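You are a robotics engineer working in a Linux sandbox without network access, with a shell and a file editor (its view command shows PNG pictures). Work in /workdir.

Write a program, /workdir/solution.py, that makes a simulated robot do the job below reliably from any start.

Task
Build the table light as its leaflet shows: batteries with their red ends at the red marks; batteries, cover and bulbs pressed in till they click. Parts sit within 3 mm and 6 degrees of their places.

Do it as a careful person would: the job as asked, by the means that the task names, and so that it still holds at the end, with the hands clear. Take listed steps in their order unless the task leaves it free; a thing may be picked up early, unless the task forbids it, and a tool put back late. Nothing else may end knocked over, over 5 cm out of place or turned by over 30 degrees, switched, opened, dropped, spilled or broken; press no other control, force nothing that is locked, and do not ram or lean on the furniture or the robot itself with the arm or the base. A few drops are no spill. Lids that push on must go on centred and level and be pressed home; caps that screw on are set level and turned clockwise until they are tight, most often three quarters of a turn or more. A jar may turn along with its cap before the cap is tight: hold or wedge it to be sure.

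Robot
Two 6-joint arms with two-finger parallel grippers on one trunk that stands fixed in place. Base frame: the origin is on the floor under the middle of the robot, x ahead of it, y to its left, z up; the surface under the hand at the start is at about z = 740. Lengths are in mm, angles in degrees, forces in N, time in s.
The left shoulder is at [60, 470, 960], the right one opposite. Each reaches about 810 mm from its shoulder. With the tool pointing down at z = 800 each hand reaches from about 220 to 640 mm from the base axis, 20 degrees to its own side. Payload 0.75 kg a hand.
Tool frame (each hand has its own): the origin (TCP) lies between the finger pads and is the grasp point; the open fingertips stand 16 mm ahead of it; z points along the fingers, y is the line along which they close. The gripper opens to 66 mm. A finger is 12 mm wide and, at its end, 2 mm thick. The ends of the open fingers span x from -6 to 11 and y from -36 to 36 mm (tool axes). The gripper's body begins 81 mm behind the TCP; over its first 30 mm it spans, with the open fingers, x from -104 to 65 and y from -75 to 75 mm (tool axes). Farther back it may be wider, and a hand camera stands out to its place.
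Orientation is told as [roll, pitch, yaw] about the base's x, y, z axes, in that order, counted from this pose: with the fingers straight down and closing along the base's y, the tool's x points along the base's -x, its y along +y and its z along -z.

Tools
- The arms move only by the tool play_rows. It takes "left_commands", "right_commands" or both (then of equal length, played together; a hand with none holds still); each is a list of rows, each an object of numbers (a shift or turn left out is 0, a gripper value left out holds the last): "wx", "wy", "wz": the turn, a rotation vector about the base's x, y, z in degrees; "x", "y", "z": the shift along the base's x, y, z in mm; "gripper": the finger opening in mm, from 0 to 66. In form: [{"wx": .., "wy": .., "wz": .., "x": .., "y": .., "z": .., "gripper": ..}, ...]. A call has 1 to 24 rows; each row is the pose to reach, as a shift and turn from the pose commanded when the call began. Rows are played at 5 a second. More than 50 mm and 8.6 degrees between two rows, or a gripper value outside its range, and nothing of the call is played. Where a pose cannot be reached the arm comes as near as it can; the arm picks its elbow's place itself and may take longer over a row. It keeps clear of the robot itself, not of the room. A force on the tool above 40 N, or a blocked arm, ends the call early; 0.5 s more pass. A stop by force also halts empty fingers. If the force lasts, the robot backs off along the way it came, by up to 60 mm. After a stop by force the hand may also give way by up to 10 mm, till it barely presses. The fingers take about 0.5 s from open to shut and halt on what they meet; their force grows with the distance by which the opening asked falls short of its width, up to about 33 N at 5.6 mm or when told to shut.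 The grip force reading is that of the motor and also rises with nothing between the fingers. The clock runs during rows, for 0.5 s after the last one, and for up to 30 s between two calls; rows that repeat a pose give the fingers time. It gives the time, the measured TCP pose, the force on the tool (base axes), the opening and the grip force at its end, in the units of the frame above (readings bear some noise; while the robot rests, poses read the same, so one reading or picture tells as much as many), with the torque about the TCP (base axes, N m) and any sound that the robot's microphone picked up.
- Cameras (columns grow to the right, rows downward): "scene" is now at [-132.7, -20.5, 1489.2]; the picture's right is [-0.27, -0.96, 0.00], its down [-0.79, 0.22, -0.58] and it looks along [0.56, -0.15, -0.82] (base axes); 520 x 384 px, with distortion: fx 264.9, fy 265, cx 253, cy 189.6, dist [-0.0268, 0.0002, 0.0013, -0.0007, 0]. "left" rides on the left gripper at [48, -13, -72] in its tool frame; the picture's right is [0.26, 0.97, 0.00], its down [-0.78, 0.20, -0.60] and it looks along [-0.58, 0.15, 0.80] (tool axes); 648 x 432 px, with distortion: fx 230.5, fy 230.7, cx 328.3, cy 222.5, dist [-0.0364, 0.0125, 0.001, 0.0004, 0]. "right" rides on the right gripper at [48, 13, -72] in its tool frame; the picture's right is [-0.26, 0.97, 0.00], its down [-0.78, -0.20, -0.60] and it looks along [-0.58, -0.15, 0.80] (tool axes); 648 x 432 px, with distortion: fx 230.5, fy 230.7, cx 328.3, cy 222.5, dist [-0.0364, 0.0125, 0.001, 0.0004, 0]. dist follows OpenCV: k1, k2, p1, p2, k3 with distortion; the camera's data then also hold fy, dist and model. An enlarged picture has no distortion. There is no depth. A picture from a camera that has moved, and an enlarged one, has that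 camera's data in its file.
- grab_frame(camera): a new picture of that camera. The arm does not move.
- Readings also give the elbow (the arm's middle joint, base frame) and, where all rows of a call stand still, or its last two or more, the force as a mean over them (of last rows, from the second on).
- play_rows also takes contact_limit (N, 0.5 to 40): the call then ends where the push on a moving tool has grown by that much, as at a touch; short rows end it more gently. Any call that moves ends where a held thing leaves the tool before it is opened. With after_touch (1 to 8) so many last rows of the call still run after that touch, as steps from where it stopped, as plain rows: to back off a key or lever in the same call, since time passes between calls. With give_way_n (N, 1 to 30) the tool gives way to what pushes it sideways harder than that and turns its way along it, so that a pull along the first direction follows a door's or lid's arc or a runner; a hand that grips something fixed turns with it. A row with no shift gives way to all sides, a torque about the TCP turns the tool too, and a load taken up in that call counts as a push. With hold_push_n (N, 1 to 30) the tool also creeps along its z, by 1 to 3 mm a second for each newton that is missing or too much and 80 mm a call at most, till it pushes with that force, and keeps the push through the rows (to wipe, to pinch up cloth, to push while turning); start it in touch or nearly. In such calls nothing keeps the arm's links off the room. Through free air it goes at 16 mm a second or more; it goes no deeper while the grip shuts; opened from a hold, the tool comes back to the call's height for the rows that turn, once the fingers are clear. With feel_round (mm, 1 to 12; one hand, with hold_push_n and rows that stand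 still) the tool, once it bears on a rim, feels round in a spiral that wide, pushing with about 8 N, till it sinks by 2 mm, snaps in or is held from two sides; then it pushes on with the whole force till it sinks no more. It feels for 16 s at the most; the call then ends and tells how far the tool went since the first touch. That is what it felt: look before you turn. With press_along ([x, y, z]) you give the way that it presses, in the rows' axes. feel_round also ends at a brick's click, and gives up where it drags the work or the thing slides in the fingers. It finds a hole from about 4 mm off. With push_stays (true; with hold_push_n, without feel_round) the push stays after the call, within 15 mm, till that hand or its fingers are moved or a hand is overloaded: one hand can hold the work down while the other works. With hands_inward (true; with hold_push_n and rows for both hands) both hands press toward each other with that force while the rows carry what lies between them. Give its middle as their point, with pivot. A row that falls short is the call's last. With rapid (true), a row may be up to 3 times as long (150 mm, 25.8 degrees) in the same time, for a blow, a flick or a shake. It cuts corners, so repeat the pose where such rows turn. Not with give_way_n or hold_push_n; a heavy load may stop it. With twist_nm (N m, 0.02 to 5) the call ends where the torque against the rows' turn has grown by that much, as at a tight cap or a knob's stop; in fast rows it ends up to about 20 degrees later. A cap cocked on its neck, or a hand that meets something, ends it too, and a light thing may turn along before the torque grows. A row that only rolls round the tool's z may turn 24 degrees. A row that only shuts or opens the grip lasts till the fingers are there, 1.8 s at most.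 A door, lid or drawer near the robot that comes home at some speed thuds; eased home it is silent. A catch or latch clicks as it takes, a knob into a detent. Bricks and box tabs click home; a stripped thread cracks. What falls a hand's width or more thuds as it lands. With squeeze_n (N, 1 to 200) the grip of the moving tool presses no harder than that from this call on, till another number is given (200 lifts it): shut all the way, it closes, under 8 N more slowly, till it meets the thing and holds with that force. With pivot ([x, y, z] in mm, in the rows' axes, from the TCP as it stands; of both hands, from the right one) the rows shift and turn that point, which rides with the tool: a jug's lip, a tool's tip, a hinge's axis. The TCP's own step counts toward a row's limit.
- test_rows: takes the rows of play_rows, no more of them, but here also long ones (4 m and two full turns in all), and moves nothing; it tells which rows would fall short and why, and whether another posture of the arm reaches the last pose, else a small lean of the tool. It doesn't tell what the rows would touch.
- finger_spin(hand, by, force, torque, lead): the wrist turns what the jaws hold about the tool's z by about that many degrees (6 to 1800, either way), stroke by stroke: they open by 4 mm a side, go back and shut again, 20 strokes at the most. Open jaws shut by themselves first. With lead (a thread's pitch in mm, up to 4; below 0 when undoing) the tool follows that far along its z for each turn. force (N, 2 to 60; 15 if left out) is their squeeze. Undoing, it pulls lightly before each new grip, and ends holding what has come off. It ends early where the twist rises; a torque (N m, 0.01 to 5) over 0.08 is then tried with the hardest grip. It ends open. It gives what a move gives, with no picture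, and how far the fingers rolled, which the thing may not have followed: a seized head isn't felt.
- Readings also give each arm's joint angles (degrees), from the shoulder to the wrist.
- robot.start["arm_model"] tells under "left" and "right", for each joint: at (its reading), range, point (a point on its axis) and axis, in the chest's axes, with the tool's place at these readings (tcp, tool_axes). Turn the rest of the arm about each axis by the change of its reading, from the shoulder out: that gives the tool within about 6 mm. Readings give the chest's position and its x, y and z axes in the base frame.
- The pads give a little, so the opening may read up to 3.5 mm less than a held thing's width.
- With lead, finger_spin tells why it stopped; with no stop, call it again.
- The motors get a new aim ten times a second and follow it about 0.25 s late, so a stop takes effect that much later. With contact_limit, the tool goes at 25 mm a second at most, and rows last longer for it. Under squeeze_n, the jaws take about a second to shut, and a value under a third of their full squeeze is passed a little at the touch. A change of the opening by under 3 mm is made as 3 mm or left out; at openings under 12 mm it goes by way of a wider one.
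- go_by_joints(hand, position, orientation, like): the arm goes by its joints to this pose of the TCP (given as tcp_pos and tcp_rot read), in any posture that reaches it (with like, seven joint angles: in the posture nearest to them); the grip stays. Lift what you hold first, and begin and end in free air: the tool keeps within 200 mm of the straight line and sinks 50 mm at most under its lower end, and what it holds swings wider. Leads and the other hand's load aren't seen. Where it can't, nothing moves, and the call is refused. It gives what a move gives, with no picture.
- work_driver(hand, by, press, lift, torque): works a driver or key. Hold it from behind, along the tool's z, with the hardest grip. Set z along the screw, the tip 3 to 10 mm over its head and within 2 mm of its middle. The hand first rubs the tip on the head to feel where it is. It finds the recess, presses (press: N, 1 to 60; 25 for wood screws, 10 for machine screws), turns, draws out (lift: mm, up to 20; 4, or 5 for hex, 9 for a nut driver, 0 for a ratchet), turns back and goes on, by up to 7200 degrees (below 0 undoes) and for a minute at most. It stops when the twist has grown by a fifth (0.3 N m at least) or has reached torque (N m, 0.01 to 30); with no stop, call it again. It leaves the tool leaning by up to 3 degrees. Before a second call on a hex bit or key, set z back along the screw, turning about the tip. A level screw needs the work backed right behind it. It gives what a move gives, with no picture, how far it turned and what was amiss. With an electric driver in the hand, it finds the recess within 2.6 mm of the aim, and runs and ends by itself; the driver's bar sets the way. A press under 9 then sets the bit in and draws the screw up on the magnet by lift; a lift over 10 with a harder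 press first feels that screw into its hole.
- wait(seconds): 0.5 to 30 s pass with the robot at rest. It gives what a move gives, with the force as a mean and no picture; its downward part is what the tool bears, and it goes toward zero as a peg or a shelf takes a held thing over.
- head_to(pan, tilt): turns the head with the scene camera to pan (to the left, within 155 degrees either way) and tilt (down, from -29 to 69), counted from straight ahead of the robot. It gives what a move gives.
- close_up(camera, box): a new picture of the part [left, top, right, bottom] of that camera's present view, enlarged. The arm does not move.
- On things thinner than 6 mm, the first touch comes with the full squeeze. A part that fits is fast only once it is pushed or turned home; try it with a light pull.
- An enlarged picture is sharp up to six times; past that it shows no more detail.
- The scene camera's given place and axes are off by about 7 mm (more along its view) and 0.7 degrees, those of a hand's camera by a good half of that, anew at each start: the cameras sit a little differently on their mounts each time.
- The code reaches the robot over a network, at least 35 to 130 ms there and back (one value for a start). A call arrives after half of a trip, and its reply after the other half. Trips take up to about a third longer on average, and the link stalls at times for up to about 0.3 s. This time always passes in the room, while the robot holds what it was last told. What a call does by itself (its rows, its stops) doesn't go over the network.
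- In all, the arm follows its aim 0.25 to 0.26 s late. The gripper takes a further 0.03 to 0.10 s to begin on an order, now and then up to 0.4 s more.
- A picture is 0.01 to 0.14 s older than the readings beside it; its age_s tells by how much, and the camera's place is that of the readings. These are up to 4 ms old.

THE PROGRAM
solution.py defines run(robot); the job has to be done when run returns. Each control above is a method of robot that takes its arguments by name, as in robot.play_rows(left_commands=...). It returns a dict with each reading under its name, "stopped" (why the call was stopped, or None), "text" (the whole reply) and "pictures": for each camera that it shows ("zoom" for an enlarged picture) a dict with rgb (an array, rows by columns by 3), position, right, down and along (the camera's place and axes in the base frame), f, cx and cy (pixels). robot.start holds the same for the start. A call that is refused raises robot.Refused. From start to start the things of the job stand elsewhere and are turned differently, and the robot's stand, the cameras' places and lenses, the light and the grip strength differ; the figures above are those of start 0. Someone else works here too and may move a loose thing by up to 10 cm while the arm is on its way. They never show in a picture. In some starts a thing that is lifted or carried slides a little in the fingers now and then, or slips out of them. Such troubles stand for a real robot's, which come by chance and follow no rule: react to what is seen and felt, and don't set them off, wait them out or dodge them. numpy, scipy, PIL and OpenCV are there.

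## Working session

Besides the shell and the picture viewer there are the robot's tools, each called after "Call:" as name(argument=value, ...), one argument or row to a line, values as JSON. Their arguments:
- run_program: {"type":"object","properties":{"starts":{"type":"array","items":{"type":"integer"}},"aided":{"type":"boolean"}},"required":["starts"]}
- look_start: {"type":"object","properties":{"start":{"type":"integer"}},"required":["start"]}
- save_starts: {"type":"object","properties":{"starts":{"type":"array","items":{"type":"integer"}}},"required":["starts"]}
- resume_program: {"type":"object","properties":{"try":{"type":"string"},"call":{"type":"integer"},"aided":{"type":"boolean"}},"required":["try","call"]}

Start 0 reads:
time: 0.0
left_tcp_pos: [352.1, 9.0, 957.3]
left_tcp_rot: [1.1, 0.8, -0.3]
left_ft_force: [0.4, 0.4, 1.3]
left_wrist_torque: [-0.02, -0.01, 0.05]
left_width: 66.0
left_finger_force: 0.0
left_joint angles: [57.6, 44.1, 0.0, 41.5, 0.1, 95.8, 57.3]
left_elbow: [195.0, 258.1, 1133.9]
right_tcp_pos: [374.8, -332.8, 1066.3]
right_tcp_rot: [-0.4, 1.0, 0.1]
right_ft_force: [-0.9, 0.3, 0.3]
right_wrist_torque: [-0.03, 0.0, 0.01]
right_width: 66.0
right_finger_force: 0.0
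right_joint angles: [23.6, -2.4, 0.0, 91.7, 0.0, 91.8, 23.4]
right_elbow: [102.9, -451.1, 1262.1]
chest position: [0.2, -0.1, 960.0]
chest axes: [[1.0, 0.0, 0.0], [0.0, 1.0, 0.0], [0.0, 0.0, 1.0]]
head pan, tilt: [-15.4, 54.8]
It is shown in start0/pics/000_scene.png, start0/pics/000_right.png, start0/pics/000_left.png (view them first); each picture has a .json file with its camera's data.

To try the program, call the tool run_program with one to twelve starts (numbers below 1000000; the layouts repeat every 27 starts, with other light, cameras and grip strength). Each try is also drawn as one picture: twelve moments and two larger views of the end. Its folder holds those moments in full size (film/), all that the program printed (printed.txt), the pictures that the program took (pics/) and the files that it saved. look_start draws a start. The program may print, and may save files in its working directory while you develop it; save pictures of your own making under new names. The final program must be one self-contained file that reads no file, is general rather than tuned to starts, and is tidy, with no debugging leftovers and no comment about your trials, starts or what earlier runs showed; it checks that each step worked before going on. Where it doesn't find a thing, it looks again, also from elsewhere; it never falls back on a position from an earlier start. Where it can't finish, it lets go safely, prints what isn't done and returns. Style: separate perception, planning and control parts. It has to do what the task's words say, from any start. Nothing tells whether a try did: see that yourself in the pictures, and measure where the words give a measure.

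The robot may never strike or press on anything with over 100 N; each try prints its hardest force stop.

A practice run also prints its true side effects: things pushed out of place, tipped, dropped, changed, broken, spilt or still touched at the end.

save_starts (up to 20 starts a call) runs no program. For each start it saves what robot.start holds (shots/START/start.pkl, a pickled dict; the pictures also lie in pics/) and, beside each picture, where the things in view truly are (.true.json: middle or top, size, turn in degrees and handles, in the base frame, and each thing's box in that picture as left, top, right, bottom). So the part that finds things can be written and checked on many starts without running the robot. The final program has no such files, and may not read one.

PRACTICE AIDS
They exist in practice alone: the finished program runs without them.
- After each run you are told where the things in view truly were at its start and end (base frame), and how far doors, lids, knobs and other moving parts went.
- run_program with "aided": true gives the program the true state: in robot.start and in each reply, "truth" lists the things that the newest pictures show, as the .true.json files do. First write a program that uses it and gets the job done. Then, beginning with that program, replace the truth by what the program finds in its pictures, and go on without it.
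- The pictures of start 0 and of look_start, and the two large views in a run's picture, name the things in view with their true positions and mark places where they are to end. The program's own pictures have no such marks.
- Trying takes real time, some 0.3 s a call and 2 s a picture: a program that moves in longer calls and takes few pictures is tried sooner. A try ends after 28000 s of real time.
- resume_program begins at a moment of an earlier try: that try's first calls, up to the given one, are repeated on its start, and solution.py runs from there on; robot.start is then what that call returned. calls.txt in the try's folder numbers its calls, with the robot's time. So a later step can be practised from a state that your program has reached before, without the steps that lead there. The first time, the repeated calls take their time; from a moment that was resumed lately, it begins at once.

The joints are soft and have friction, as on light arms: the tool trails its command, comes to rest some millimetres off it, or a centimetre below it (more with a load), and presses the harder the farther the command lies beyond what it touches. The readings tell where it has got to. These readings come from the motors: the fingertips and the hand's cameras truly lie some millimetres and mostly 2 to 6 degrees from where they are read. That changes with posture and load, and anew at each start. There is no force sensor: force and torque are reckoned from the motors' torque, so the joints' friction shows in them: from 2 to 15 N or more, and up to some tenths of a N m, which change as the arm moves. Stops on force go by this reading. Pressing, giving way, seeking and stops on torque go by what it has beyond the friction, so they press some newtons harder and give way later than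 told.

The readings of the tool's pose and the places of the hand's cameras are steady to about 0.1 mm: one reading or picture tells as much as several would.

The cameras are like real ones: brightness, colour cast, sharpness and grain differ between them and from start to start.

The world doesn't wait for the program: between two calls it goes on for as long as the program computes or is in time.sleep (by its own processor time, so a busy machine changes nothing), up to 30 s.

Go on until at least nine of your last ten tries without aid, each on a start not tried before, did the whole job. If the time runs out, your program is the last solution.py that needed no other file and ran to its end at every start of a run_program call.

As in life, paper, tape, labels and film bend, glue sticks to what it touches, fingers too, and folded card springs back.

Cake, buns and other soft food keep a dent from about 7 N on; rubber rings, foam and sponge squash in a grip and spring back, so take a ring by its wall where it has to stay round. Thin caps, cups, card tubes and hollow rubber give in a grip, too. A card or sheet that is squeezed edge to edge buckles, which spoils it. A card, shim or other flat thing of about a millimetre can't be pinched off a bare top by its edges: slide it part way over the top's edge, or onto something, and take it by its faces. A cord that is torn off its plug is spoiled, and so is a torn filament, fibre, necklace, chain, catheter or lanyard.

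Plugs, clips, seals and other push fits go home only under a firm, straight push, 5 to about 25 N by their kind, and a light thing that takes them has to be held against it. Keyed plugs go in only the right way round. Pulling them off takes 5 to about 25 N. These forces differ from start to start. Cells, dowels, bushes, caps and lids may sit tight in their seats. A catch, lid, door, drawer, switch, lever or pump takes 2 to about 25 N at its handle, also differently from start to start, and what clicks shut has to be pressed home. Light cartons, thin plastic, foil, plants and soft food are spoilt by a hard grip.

```bash
cd /workdir; ls -laR . | head -50; cat start0/pics/*.json; nproc; free -g; python3 -V
```

```text
.:
total 16
drwxr-xr-x  4 agent agent 4096 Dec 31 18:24 .
drwxr-xr-x 22 root  root  4096 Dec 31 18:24 ..
drwxr-xr-x  2 agent agent 4096 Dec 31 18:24 pics
drwxr-xr-x  3 agent agent 4096 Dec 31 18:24 start0

./pics:
total 8
drwxr-xr-x 2 agent agent 4096 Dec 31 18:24 .
drwxr-xr-x 4 agent agent 4096 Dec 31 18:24 ..

./start0:
total 12
drwxr-xr-x 3 agent agent 4096 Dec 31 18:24 .
drwxr-xr-x 4 agent agent 4096 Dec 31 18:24 ..
drwxr-xr-x 2 agent agent 4096 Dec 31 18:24 pics

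./start0/pics:
total 1132
drwxr-xr-x 2 agent agent   4096 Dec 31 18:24 .
drwxr-xr-x 3 agent agent   4096 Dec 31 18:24 ..
-rw-r--r-- 1 agent agent    272 Jan  1  1970 000_left.json
-rw-r--r-- 1 agent agent 374663 Jan  1  1970 000_left.png
-rw-r--r-- 1 agent agent    276 Jan  1  1970 000_right.json
-rw-r--r-- 1 agent agent 429685 Jan  1  1970 000_right.png
-rw-r--r-- 1 agent agent    276 Jan  1  1970 000_scene.json
-rw-r--r-- 1 agent agent 328303 Jan  1  1970 000_scene.png
{"position": [305.1, -5.2, 1029.6], "right": [-0.2506, 0.9679, 0.0207], "down": [0.7852, 0.1907, 0.5891], "along": [0.5661, 0.1639, -0.8078], "f": 230.5, "cx": 328.3, "cy": 222.5, "fy": 230.7, "dist": [-0.0364, 0.0125, 0.001, 0.0004, 0], "model": "radial", "age_s": 0.032}{"position": [328.2, -319.7, 1138.5], "right": [0.2539, 0.9671, -0.0137], "down": [0.7871, -0.1984, 0.5841], "along": [0.5622, -0.1591, -0.8116], "f": 230.5, "cx": 328.3, "cy": 222.5, "fy": 230.7, "dist": [-0.0364, 0.0125, 0.001, 0.0004, 0], "model": "radial", "age_s": 0.051}{"position": [-132.7, -20.5, 1489.2], "right": [-0.2663, -0.9639, 0.0], "down": [-0.7873, 0.2175, -0.5769], "along": [0.5561, -0.1536, -0.8168], "f": 264.9, "cx": 253.0, "cy": 189.6, "fy": 265.0, "dist": [-0.0268, 0.0002, 0.0013, -0.0007, 0], "model": "radial", "age_s": 0.05}2
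               total        used        free      shared  buff/cache   available
Mem:               3           0           3           0           0           3
Swap:              0           0           0
Python 3.13.15
```

View /workdir/start0/pics/000_scene.png

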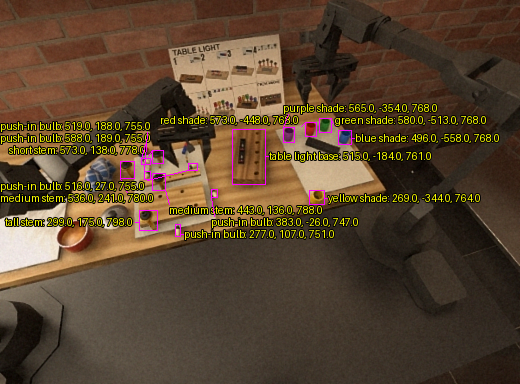

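View /workdir/start0/pics/000_right.png

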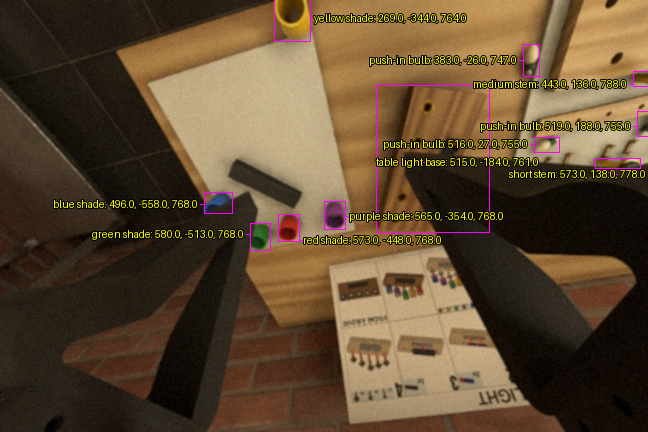

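View /workdir/start0/pics/000_left.png

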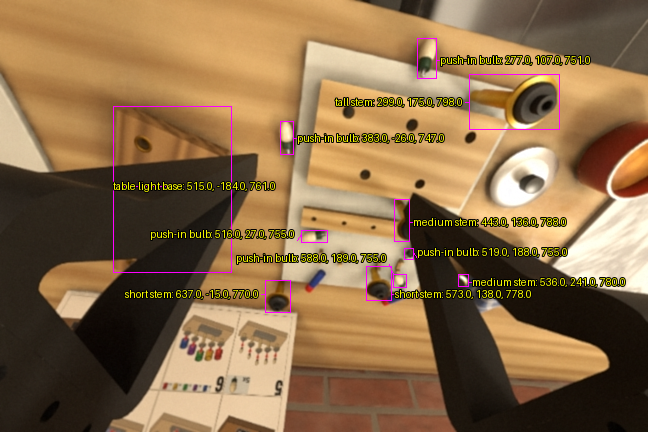

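Call:
save_starts(
  starts=[0,1,2,3,4,5,6,7,8,9,10,11,12,13,14,15,16,17,18,19],
)

```text
shots/0: start.pkl, pics/000_scene.true.json, pics/000_right.true.json, pics/000_left.true.json
shots/1: start.pkl, pics/000_scene.true.json, pics/000_right.true.json, pics/000_left.true.json
shots/2: start.pkl, pics/000_scene.true.json, pics/000_right.true.json, pics/000_left.true.json
shots/3: start.pkl, pics/000_scene.true.json, pics/000_right.true.json, pics/000_left.true.json
shots/4: start.pkl, pics/000_scene.true.json, pics/000_right.true.json, pics/000_left.true.json
shots/5: start.pkl, pics/000_scene.true.json, pics/000_right.true.json, pics/000_left.true.json
shots/6: start.pkl, pics/000_scene.true.json, pics/000_right.true.json, pics/000_left.true.json
shots/7: start.pkl, pics/000_scene.true.json, pics/000_right.true.json, pics/000_left.true.json
shots/8: start.pkl, pics/000_scene.true.json, pics/000_right.true.json, pics/000_left.true.json
shots/9: start.pkl, pics/000_scene.true.json, pics/000_right.true.json, pics/000_left.true.json
shots/10: start.pkl, pics/000_scene.true.json, pics/000_right.true.json, pics/000_left.true.json
shots/11: start.pkl, pics/000_scene.true.json, pics/000_right.true.json, pics/000_left.true.json
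shots/12: start.pkl, pics/000_scene.true.json, pics/000_right.true.json, pics/000_left.true.json
shots/13: start.pkl, pics/000_scene.true.json, pics/000_right.true.json, pics/000_left.true.json
shots/14: start.pkl, pics/000_scene.true.json, pics/000_right.true.json, pics/000_left.true.json
shots/15: start.pkl, pics/000_scene.true.json, pics/000_right.true.json, pics/000_left.true.json
shots/16: start.pkl, pics/000_scene.true.json, pics/000_right.true.json, pics/000_left.true.json
shots/17: start.pkl, pics/000_scene.true.json, pics/000_right.true.json, pics/000_left.true.json
shots/18: start.pkl, pics/000_scene.true.json, pics/000_right.true.json, pics/000_left.true.json
shots/19: start.pkl, pics/000_scene.true.json, pics/000_right.true.json, pics/000_left.true.json
```

Call:
save_starts(
  starts=[20,21,22,23,24,25,26,27,28,29],
)

```text
shots/20: start.pkl, pics/000_scene.true.json, pics/000_right.true.json, pics/000_left.true.json
shots/21: start.pkl, pics/000_scene.true.json, pics/000_right.true.json, pics/000_left.true.json
shots/22: start.pkl, pics/000_scene.true.json, pics/000_right.true.json, pics/000_left.true.json
shots/23: start.pkl, pics/000_scene.true.json, pics/000_right.true.json, pics/000_left.true.json
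shots/24: start.pkl, pics/000_scene.true.json, pics/000_right.true.json, pics/000_left.true.json
shots/25: start.pkl, pics/000_scene.true.json, pics/000_right.true.json, pics/000_left.true.json
shots/26: start.pkl, pics/000_scene.true.json, pics/000_right.true.json, pics/000_left.true.json
shots/27: start.pkl, pics/000_scene.true.json, pics/000_right.true.json, pics/000_left.true.json
shots/28: start.pkl, pics/000_scene.true.json, pics/000_right.true.json, pics/000_left.true.json
shots/29: start.pkl, pics/000_scene.true.json, pics/000_right.true.json, pics/000_left.true.json
```

```bash
cd /workdir; ls -R shots/0; cat shots/0/pics/000_scene.true.json; echo; python3 -c "
import pickle
d=pickle.load(open('shots/0/start.pkl','rb'))
for k,v in d.items():
    if k=='pictures':
        for c,p in v.items(): print(c,{a:(b if a!='rgb' else b.shape) for a,b in p.items()})
    else: print(k,':',v)
"; pip list 2>/dev/null
```

```text
shots/0:
pics
start.pkl

shots/0/pics:
000_left.json
000_left.png
000_left.true.json
000_right.json
000_right.png
000_right.true.json
000_scene.json
000_scene.png
000_scene.true.json
{"time_s": 0.0, "things": [{"name": "table light base", "centre": [515.0, -184.0, 761.0], "size": [250.0, 110.0, 42.0], "yaw": 163.0, "tilt": 0, "foot_top_z": [740.0, 782.0], "box": [232, 129, 265, 184]}, {"name": "short stem", "centre": [573.0, 138.0, 778.0], "size": [39.0, 39.0, 60.0], "yaw": -135.0, "tilt": 0, "foot_top_z": [748.0, 807.0], "box": [152, 150, 163, 163]}, {"name": "red shade", "centre": [573.0, -448.0, 768.0], "size": [38.0, 37.0, 40.0], "yaw": 146.0, "tilt": 0, "foot_top_z": [748.0, 788.0], "box": [305, 122, 316, 136]}, {"name": "medium stem", "centre": [536.0, 241.0, 780.0], "size": [39.0, 39.0, 80.0], "yaw": -28.0, "tilt": 0, "foot_top_z": [740.0, 819.0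], "box": [120, 161, 134, 178]}, {"name": "yellow shade", "centre": [269.0, -344.0, 764.0], "size": [38.0, 37.0, 40.0], "yaw": -172.0, "tilt": 15, "foot_top_z": [739.0, 789.0], "box": [309, 190, 324, 204]}, {"name": "tall stem", "centre": [299.0, 175.0, 798.0], "size": [39.0, 39.0, 100.0], "yaw": -161.0, "tilt": 0, "foot_top_z": [748.0, 847.0], "box": [139, 210, 157, 230]}, {"name": "green shade", "centre": [580.0, -513.0, 768.0], "size": [38.0, 37.0, 40.0], "yaw": 27.0, "tilt": 0, "foot_top_z": [748.0, 788.0], "box": [319, 118, 331, 132]}, {"name": "medium stem", "centre": [443.0, 136.0, 788.0], "size": [39.0, 39.0, 80.0], "yaw": -179.0, "tilt": 0, "foot_top_z": [748.0, 827.0], "box": [152, 173, 165, 190]}, {"name": "purple shade", "centre": [565.0, -354.0, 768.0], "size": [38.0, 37.0, 40.0], "yaw": 156.0, "tilt": 0, "foot_top_z": [748.0, 788.0], "box": [283, 127, 294, 142]}, {"name": "short stem", "centre": [637.0, -15.0, 770.0], "size": [39.0, 39.0, 60.0], "yaw": 16.0, "tilt": 0, "foot_top_z": [740.0, 799.0]}, {"name": "blue shade", "centre": [496.0, -558.0, 768.0], "size": [38.0, 37.0, 40.0], "yaw": 27.0, "tilt": 0, "foot_top_z": [748.0, 788.0], "box": [338, 130, 351, 144]}, {"name": "push-in bulb", "centre": [588.0, 189.0, 755.0], "size": [15.0, 15.0, 39.0], "yaw": -18.0, "tilt": 86, "foot_top_z": [745.0, 765.0], "box": [141, 158, 150, 164]}, {"name": "push-in bulb", "centre": [383.0, -26.0, 747.0], "size": [15.0, 15.0, 39.0], "yaw": 74.0, "tilt": 86, "foot_top_z": [737.0, 757.0], "box": [211, 189, 217, 197]}, {"name": "push-in bulb", "centre": [519.0, 188.0, 755.0], "size": [15.0, 15.0, 39.0], "yaw": -89.0, "tilt": 86, "foot_top_z": [745.0, 765.0], "box": [144, 171, 150, 179]}, {"name": "push-in bulb", "centre": [516.0, 27.0, 755.0], "size": [15.0, 15.0, 39.0], "yaw":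 174.0, "tilt": 86, "foot_top_z": [745.0, 765.0], "box": [188, 163, 197, 170]}, {"name": "push-in bulb", "centre": [277.0, 107.0, 751.0], "size": [15.0, 15.0, 39.0], "yaw": -163.0, "tilt": 116, "foot_top_z": [735.0, 768.0], "box": [175, 224, 180, 236]}]}
stopped : None
text : time: 0.0
left_tcp_pos: [352.1, 9.0, 957.3]
left_tcp_rot: [1.1, 0.8, -0.3]
left_ft_force: [0.4, 0.4, 1.3]
left_wrist_torque: [-0.02, -0.01, 0.05]
left_width: 66.0
left_finger_force: 0.0
left_joint angles: [57.6, 44.1, 0.0, 41.5, 0.1, 95.8, 57.3]
left_elbow: [195.0, 258.1, 1133.9]
right_tcp_pos: [374.8, -332.8, 1066.3]
right_tcp_rot: [-0.4, 1.0, 0.1]
right_ft_force: [-0.9, 0.3, 0.3]
right_wrist_torque: [-0.03, 0.0, 0.01]
right_width: 66.0
right_finger_force: 0.0
right_joint angles: [23.6, -2.4, 0.0, 91.7, 0.0, 91.8, 23.4]
right_elbow: [102.9, -451.1, 1262.1]
chest position: [0.2, -0.1, 960.0]
chest axes: [[1.0, 0.0, 0.0], [0.0, 1.0, 0.0], [0.0, 0.0, 1.0]]
head pan, tilt: [-15.4, 54.8]
time : 0.0
left_tcp_pos : [352.1, 9.0, 957.3]
left_tcp_rot : [1.1, 0.8, -0.3]
left_ft_force : [0.4, 0.4, 1.3]
left_wrist_torque : [-0.02, -0.01, 0.05]
left_width : 66.0
left_finger_force : 0.0
left_joint angles : [57.6, 44.1, 0.0, 41.5, 0.1, 95.8, 57.3]
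left_elbow : [195.0, 258.1, 1133.9]
right_tcp_pos : [374.8, -332.8, 1066.3]
right_tcp_rot : [-0.4, 1.0, 0.1]
right_ft_force : [-0.9, 0.3, 0.3]
right_wrist_torque : [-0.03, 0.0, 0.01]
right_width : 66.0
right_finger_force : 0.0
right_joint angles : [23.6, -2.4, 0.0, 91.7, 0.0, 91.8, 23.4]
right_elbow : [102.9, -451.1, 1262.1]
chest position : [0.2, -0.1, 960.0]
chest axes : [[1.0, 0.0, 0.0], [0.0, 1.0, 0.0], [0.0, 0.0, 1.0]]
head pan, tilt : [-15.4, 54.8]
scene {'position': array([-132.7,  -20.5, 1489.2]), 'right': array([-0.2663, -0.9639,  0.    ]), 'down': array([-0.7873,  0.2175, -0.5769]), 'along': array([ 0.5561, -0.1536, -0.8168]), 'f': 264.9, 'cx': 253.0, 'cy': 189.6, 'fy': 265.0, 'dist': array([-0.0268,  0.0002,  0.0013, -0.0007,  0.    ]), 'model': 'radial', 'age_s': 0.05, 'rgb': (384, 520, 3)}
right {'position': array([ 328.2, -319.7, 1138.5]), 'right': array([ 0.2539,  0.9671, -0.0137]), 'down': array([ 0.7871, -0.1984,  0.5841]), 'along': array([ 0.5622, -0.1591, -0.8116]), 'f': 230.5, 'cx': 328.3, 'cy': 222.5, 'fy': 230.7, 'dist': array([-0.0364,  0.0125,  0.001 ,  0.0004,  0.    ]), 'model': 'radial', 'age_s': 0.051, 'rgb': (432, 648, 3)}
left {'position': array([ 305.1,   -5.2, 1029.6]), 'right': array([-0.2506,  0.9679,  0.0207]), 'down': array([0.7852, 0.1907, 0.5891]), 'along': array([ 0.5661,  0.1639, -0.8078]), 'f': 230.5, 'cx': 328.3, 'cy': 222.5, 'fy': 230.7, 'dist': array([-0.0364,  0.0125,  0.001 ,  0.0004,  0.    ]), 'model': 'radial', 'age_s': 0.032, 'rgb': (432, 648, 3)}
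arm_model : {'left': {'at': [57.63, 44.09, 0.0, 41.52, 0.08, 95.78, 57.26], 'range': [[-175.0, 175.0], [-104.0, 70.0], [0.0, 0.0], [2.0, 178.0], [-175.0, 175.0], [-105.0, 126.0], [-175.0, 175.0]], 'point': [[60.0, 470.0, -48.1], [60.0, 470.0, 0.0], [60.0, 470.0, 0.0], [194.7, 257.6, 174.0], [301.4, 89.2, 189.3], [354.8, 4.9, 197.0], [353.3, 7.0, 92.3]], 'axis': [[0.0, 0.0, -1.0], [0.8446, 0.5354, 0.0], [0.0, 0.0, 0.0], [0.8446, 0.5354, 0.0], [-0.5338, 0.8421, -0.0765], [0.8447, 0.5353, -0.0014], [0.0141, -0.0197, 0.9997]], 'slides': [False, False, False, False, False, False, False], 'tcp': [352.1, 8.9, -2.7], 'tool_axes': [[-0.9999, 0.0056, 0.0134], [0.0058, 0.9998, 0.0196], [-0.0133, 0.0197, -0.9997]]}, 'right': {'at': [23.55, -2.35, 0.0, 91.67, 0.01, 91.82, 23.41], 'range': [[-175.0, 175.0], [-104.0, 70.0], [0.0, 0.0], [2.0, 178.0], [-175.0, 175.0], [-105.0, 126.0], [-175.0, 175.0]], 'point': [[60.0, -470.0, -48.0], [60.0, -470.0, 0.0], [60.0, -470.0, 0.0], [103.2, -451.1, 302.2], [286.6, -371.2, 304.6], [378.2, -331.3, 305.8], [376.3, -332.1, 201.1]], 'axis': [[0.0, 0.0, 1.0], [-0.3996, 0.9167, 0.0], [0.0, 0.0, 0.0], [-0.3996, 0.9167, 0.0], [0.9166, 0.3996, 0.012], [-0.3996, 0.9167, 0.0001], [-0.0182, -0.0078, -0.9998]], 'slides': [False, False, False, False, False, False, False], 'tcp': [374.7, -332.8, 106.1], 'tool_axes': [[-0.9998, -0.0017, 0.0174], [-0.0019, 1.0, -0.0077], [-0.0174, -0.0078, -0.9998]]}}
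```

```bash
cd /workdir; mkdir -p tools v; cat > solution.py <<'E'
import numpy as np
def run(robot):
    r=robot.close_up(camera="scene", box=[160,30,290,126])
    print(r['text'])
    r=robot.close_up(camera="scene", box=[165,35,235,87])
    r=robot.close_up(camera="scene", box=[220,35,290,87])
    r=robot.close_up(camera="scene", box=[170,70,240,122])
    r=robot.close_up(camera="scene", box=[220,70,290,122])
    r=robot.close_up(camera="scene", box=[205,122,292,186])
    r=robot.close_up(camera="scene", box=[275,105,362,169])
    r=robot.close_up(camera="scene", box=[110,140,240,240])
    r=robot.close_up(camera="left", box=[270,170,450,310])
    r=robot.close_up(camera="left", box=[270,30,570,230])
    r=robot.close_up(camera="right", box=[320,240,560,430])
    print(r['text'], r.keys())
    print({k:v for k,v in r['pictures']['zoom'].items() if k!='rgb'}, r['pictures']['zoom']['rgb'].shape)
    print(robot.start.get('truth'))
    print(dir(robot))
E
cat > tools/mont.py <<'E'
import sys, cv2, numpy as np
out=sys.argv[1]; cols=int(sys.argv[2]); w=int(sys.argv[3]); fs=sys.argv[4:]
ims=[]
for f in fs:
    im=cv2.imread(f); h=int(im.shape[0]*w/im.shape[1]); im=cv2.resize(im,(w,h),interpolation=cv2.INTER_AREA if w<im.shape[1] else cv2.INTER_CUBIC)
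    cv2.putText(im,'/'.join(f.split('/')[-3:]).replace('/pics',''),(3,13),0,0.45,(0,255,255),1); ims.append(im)
H=max(i.shape[0] for i in ims)
ims=[np.pad(i,((0,H-i.shape[0]),(0,0),(0,0))) for i in ims]
while len(ims)%cols: ims.append(np.zeros_like(ims[0]))
cv2.imwrite(out,np.vstack([np.hstack(ims[i:i+cols]) for i in range(0,len(ims),cols)]))
E
python3 tools/mont.py v/a.png 3 520 shots/{1..9}/pics/000_scene.png
```

```text
(no output)
```

Call:
run_program(
  starts=[0],
  aided=true,
)

```text
start 0: the program ran to its end; ended at 1 s after 11 calls; force stops 0; side effects: none; picture: runs/003_start0/film.png
truly, at the start (base frame, mm): table light base middle [515.0, -184.0, 761.0], turned 163.0 degrees; short stem middle [573.0, 138.0, 778.0], turned -135.0 degrees; red shade middle [573.0, -448.0, 768.0], turned 146.0 degrees; medium stem middle [536.0, 241.0, 780.0], turned -28.0 degrees; yellow shade middle [269.0, -344.0, 764.0], turned -172.0 degrees; tall stem middle [299.0, 175.0, 798.0], turned -161.0 degrees; green shade middle [580.0, -513.0, 768.0], turned 27.0 degrees; medium stem middle [443.0, 136.0, 788.0], turned -179.0 degrees; purple shade middle [565.0, -354.0, 768.0], turned 156.0 degrees; short stem middle [637.0, -15.0, 770.0], turned 16.0 degrees; blue shade middle [496.0, -558.0, 768.0], turned 27.0 degrees; push-in bulb middle [588.0, 189.0, 755.0], turned -18.0 degrees; push-in bulb middle [383.0, -26.0, 747.0], turned 74.0 degrees; push-in bulb middle [519.0, 188.0, 755.0], turned -89.0 degrees; push-in bulb middle [516.0, 27.0, 755.0], turned 174.0 degrees; push-in bulb middle [277.0, 107.0, 751.0], turned -163.0 degrees
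truly, at the end (base frame, mm): table light base middle [515.0, -184.0, 761.0], turned 163.0 degrees; short stem middle [573.0, 138.0, 778.0], turned -135.0 degrees; red shade middle [573.0, -448.0, 768.0], turned 146.0 degrees; medium stem middle [536.0, 241.0, 780.0], turned -28.0 degrees; yellow shade middle [269.0, -344.0, 764.0], turned -172.0 degrees; tall stem middle [299.0, 175.0, 798.0], turned -161.0 degrees; green shade middle [580.0, -513.0, 768.0], turned 27.0 degrees; medium stem middle [443.0, 136.0, 788.0], turned -179.0 degrees; purple shade middle [565.0, -354.0, 768.0], turned 156.0 degrees; short stem middle [637.0, -15.0, 770.0], turned 16.0 degrees; blue shade middle [496.0, -558.0, 768.0], turned 27.0 degrees; push-in bulb middle [588.0, 189.0, 755.0], turned -18.0 degrees; push-in bulb middle [383.0, -26.0, 747.0], turned 74.0 degrees; push-in bulb middle [519.0, 188.0, 755.0], turned -89.0 degrees; push-in bulb middle [516.0, 27.0, 755.0], turned 174.0 degrees; push-in bulb middle [277.0, 107.0, 751.0], turned -163.0 degrees
ot_top_z': [748.0, 807.0]}, {'name': 'red shade', 'centre': [573.0, -448.0, 768.0], 'size': [38.0, 37.0, 40.0], 'yaw': 146.0, 'tilt': 0, 'foot_top_z': [748.0, 788.0]}, {'name': 'medium stem', 'centre': [536.0, 241.0, 780.0], 'size': [39.0, 39.0, 80.0], 'yaw': -28.0, 'tilt': 0, 'foot_top_z': [740.0, 819.0]}, {'name': 'yellow shade', 'centre': [269.0, -344.0, 764.0], 'size': [38.0, 37.0, 40.0], 'yaw': -172.0, 'tilt': 15, 'foot_top_z': [739.0, 789.0]}, {'name': 'tall stem', 'centre': [299.0, 175.0, 798.0], 'size': [39.0, 39.0, 100.0], 'yaw': -161.0, 'tilt': 0, 'foot_top_z': [748.0, 847.0]}, {'name': 'green shade', 'centre': [580.0, -513.0, 768.0], 'size': [38.0, 37.0, 40.0], 'yaw': 27.0, 'tilt': 0, 'foot_top_z': [748.0, 788.0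]}, {'name': 'medium stem', 'centre': [443.0, 136.0, 788.0], 'size': [39.0, 39.0, 80.0], 'yaw': -179.0, 'tilt': 0, 'foot_top_z': [748.0, 827.0]}, {'name': 'purple shade', 'centre': [565.0, -354.0, 768.0], 'size': [38.0, 37.0, 40.0], 'yaw': 156.0, 'tilt': 0, 'foot_top_z': [748.0, 788.0]}, {'name': 'short stem', 'centre': [637.0, -15.0, 770.0], 'size': [39.0, 39.0, 60.0], 'yaw': 16.0, 'tilt': 0, 'foot_top_z': [740.0, 799.0]}, {'name': 'blue shade', 'centre': [496.0, -558.0, 768.0], 'size': [38.0, 37.0, 40.0], 'yaw': 27.0, 'tilt': 0, 'foot_top_z': [748.0, 788.0]}, {'name': 'push-in bulb', 'centre': [588.0, 189.0, 755.0], 'size': [15.0, 15.0, 39.0], 'yaw': -18.0, 'tilt': 86, 'foot_top_z': [745.0, 765.0]}, {'name': 'push-in bulb', 'centre': [383.0, -26.0, 747.0], 'size': [15.0, 15.0, 39.0], 'yaw': 74.0, 'tilt': 86, 'foot_top_z': [737.0, 757.0]}, {'name': 'push-in bulb', 'centre': [519.0, 188.0, 755.0], 'size': [15.0, 15.0, 39.0], 'yaw': -89.0, 'tilt': 86, 'foot_top_z': [745.0, 765.0]}, {'name': 'push-in bulb', 'centre': [516.0, 27.0, 755.0], 'size': [15.0, 15.0, 39.0], 'yaw': 174.0, 'tilt': 86, 'foot_top_z': [745.0, 765.0]}, {'name': 'push-in bulb', 'centre': [277.0, 107.0, 751.0], 'size': [15.0, 15.0, 39.0], 'yaw': -163.0, 'tilt': 116, 'foot_top_z': [735.0, 768.0]}]
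['Refused', '__class__', '__copy__', '__deepcopy__', '__delattr__', '__dict__', '__dir__', '__doc__', '__eq__', '__firstlineno__', '__format__', '__ge__', '__getattr__', '__getattribute__', '__getstate__', '__gt__', '__hash__', '__init__', '__init_subclass__', '__le__', '__lt__', '__module__', '__ne__', '__new__', '__reduce__', '__reduce_ex__', '__repr__', '__setattr__', '__sizeof__', '__static_attributes__', '__str__', '__subclasshook__', '__weakref__', '_answer', '_n', 'start']
```

View /workdir/v/a.png

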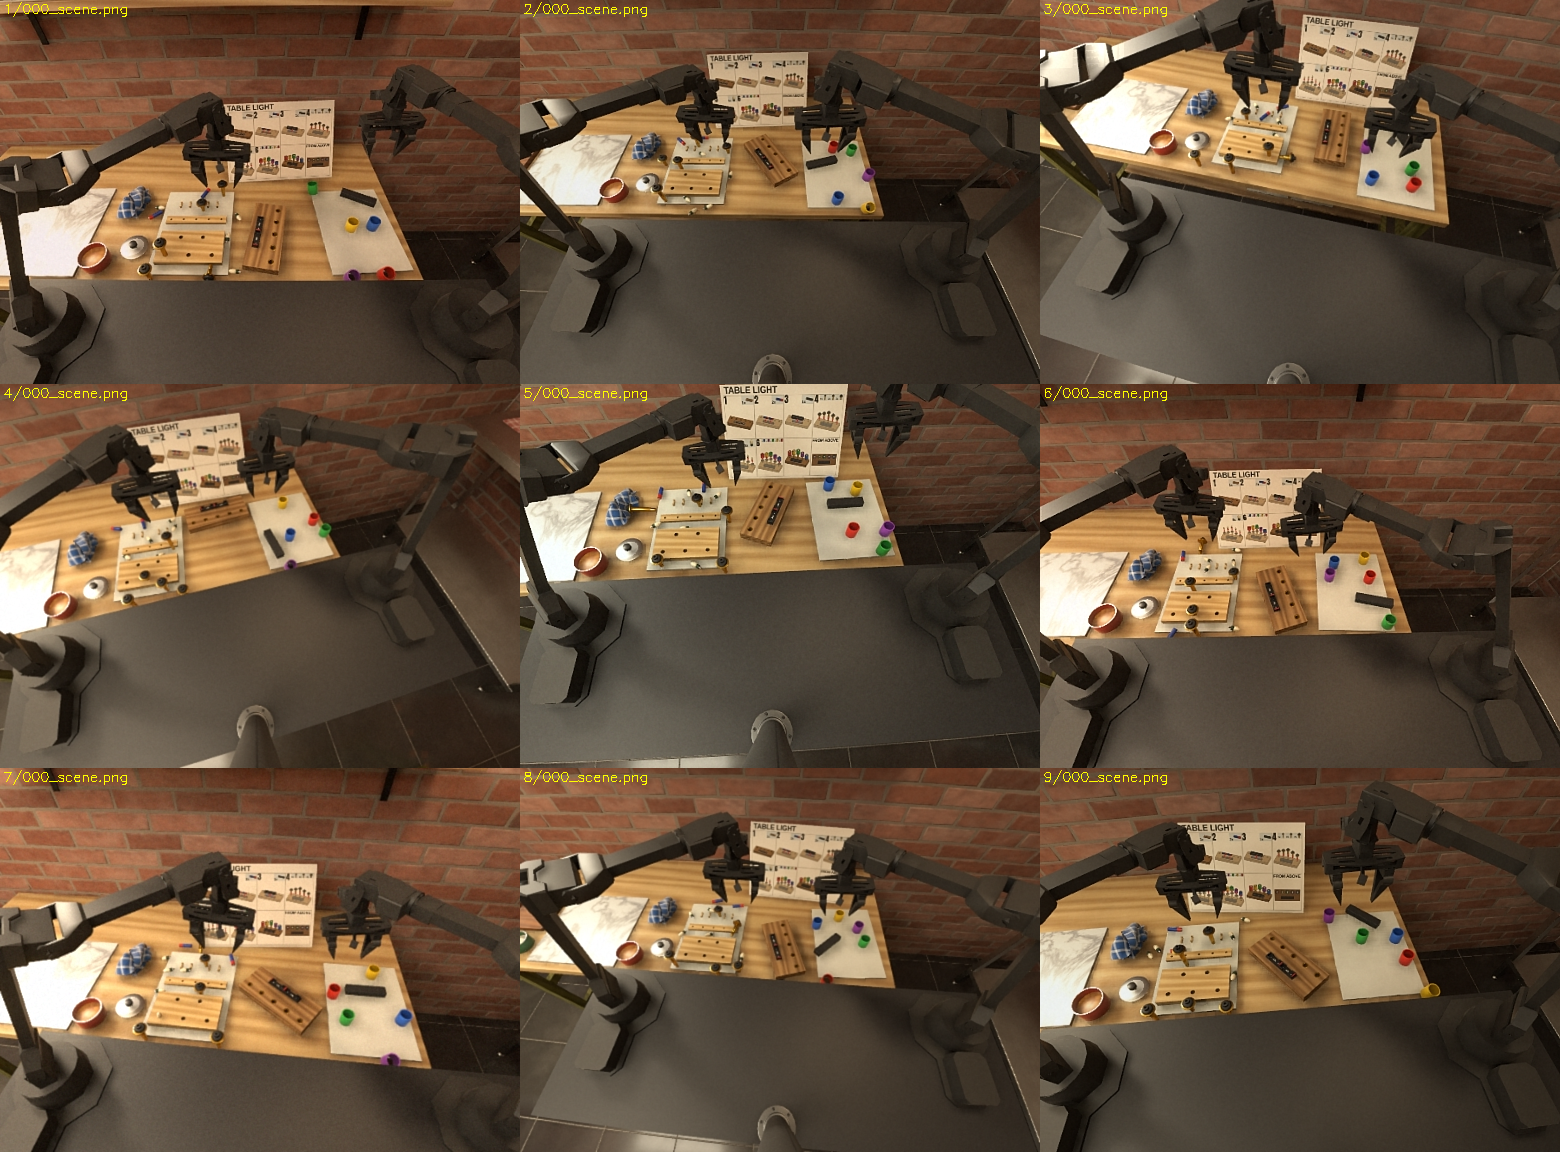

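```bash
cd /workdir; ls -R runs/003_start0; cat runs/003_start0/printed.txt | cut -c1-600; cat runs/003_start0/calls.txt
```

```text
runs/003_start0:
calls.txt
film
film.png
pics
printed.txt
solution.py

runs/003_start0/film:
00_0s.png
01_0s.png
02_0s.png
03_0s.png
04_0s.png
05_0s.png
06_1s.png
07_1s.png
08_1s.png
09_1s.png
10_1s.png
11_1s.png

runs/003_start0/pics:
000_left.json
000_left.png
000_right.json
000_right.png
000_scene.json
000_scene.png
001_zoom.json
001_zoom.png
002_zoom.json
002_zoom.png
003_zoom.json
003_zoom.png
004_zoom.json
004_zoom.png
005_zoom.json
005_zoom.png
006_zoom.json
006_zoom.png
007_zoom.json
007_zoom.png
008_zoom.json
008_zoom.png
009_zoom.json
009_zoom.png
010_zoom.json
010_zoom.png
011_zoom.json
011_zoom.png
3.92 times; it has an f, cx and cy of its own
2.24 times; it has an f, cx and cy of its own dict_keys(['stopped', 'text', '2.24 times; it has an f, cx and cy of its own', 'truth', 'pictures'])
{'position': array([ 328.6, -320.3, 1138.6]), 'right': array([ 0.2539,  0.9672, -0.0157]), 'down': array([ 0.7864, -0.1969,  0.5856]), 'along': array([ 0.5632, -0.1609, -0.8105]), 'f': 517.4, 'cx': 67.1, 'cy': -39.3, 'age_s': 0.025} (436, 648, 3)
[{'name': 'table light base', 'centre': [515.0, -184.0, 761.0], 'size': [250.0, 110.0, 42.0], 'yaw': 163.0, 'tilt': 0, 'foot_top_z': [740.0, 782.0]}, {'name': 'short stem', 'centre': [573.0, 138.0, 778.0], 'size': [39.0, 39.0, 60.0], 'yaw': -135.0, 'tilt': 0, 'foot_top_z': [748.0, 807.0]}, {'name': 'red shade', 'centre': [573.0, -448.0, 768.0], 'size': [38.0, 37.0, 40.0], 'yaw': 146.0, 'tilt': 0, 'foot_top_z': [748.0, 788.0]}, {'name': 'medium stem', 'centre': [536.0, 241.0, 780.0], 'size': [39.0, 39.0, 80.0], 'yaw': -28.0, 'tilt': 0, 'foot_top_z': [740.0, 819.0]}, {'name': 'yellow shade', 'ce
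['Refused', '__class__', '__copy__', '__deepcopy__', '__delattr__', '__dict__', '__dir__', '__doc__', '__eq__', '__firstlineno__', '__format__', '__ge__', '__getattr__', '__getattribute__', '__getstate__', '__gt__', '__hash__', '__init__', '__init_subclass__', '__le__', '__lt__', '__module__', '__ne__', '__new__', '__reduce__', '__reduce_ex__', '__repr__', '__setattr__', '__sizeof__', '__static_attributes__', '__str__', '__subclasshook__', '__weakref__', '_answer', '_n', 'start']
1 0.1 s close_up
2 0.1 s close_up
3 0.2 s close_up
4 0.3 s close_up
5 0.4 s close_up
6 0.5 s close_up
7 0.5 s close_up
8 0.6 s close_up
9 0.7 s close_up
10 0.8 s close_up
11 0.8 s close_up
```

View /workdir/runs/003_start0/film.png

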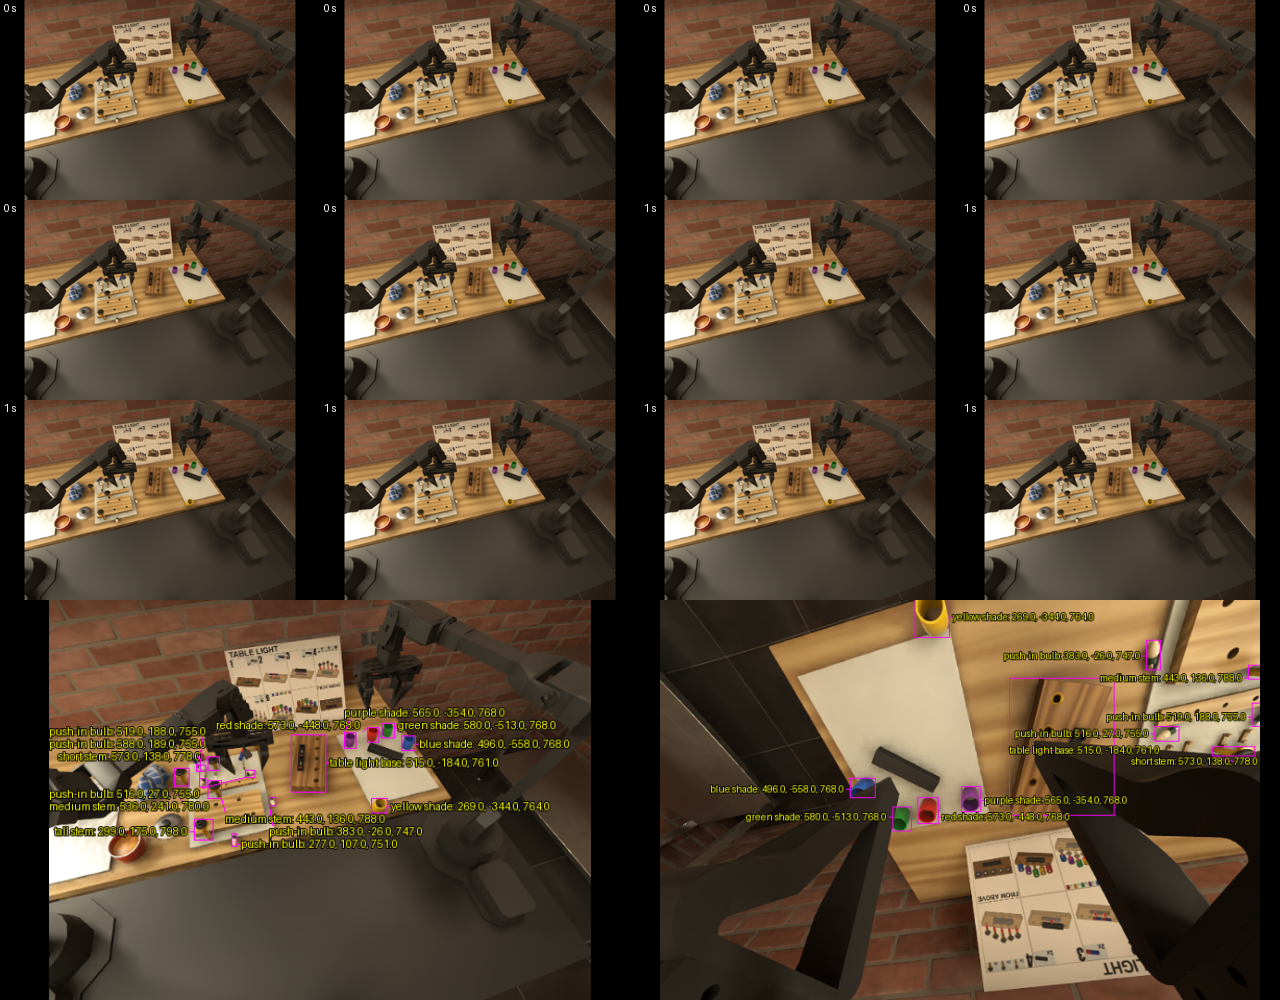

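```bash
cd /workdir; python3 tools/mont.py v/a.png 2 760 runs/003_start0/pics/00{2,3,4,5}_zoom.png;  python3 tools/mont.py v/b.png 2 760 runs/003_start0/pics/00{6,7,8,9}_zoom.png runs/003_start0/pics/01{0,1}_zoom.png
```

```text
(no output)
```

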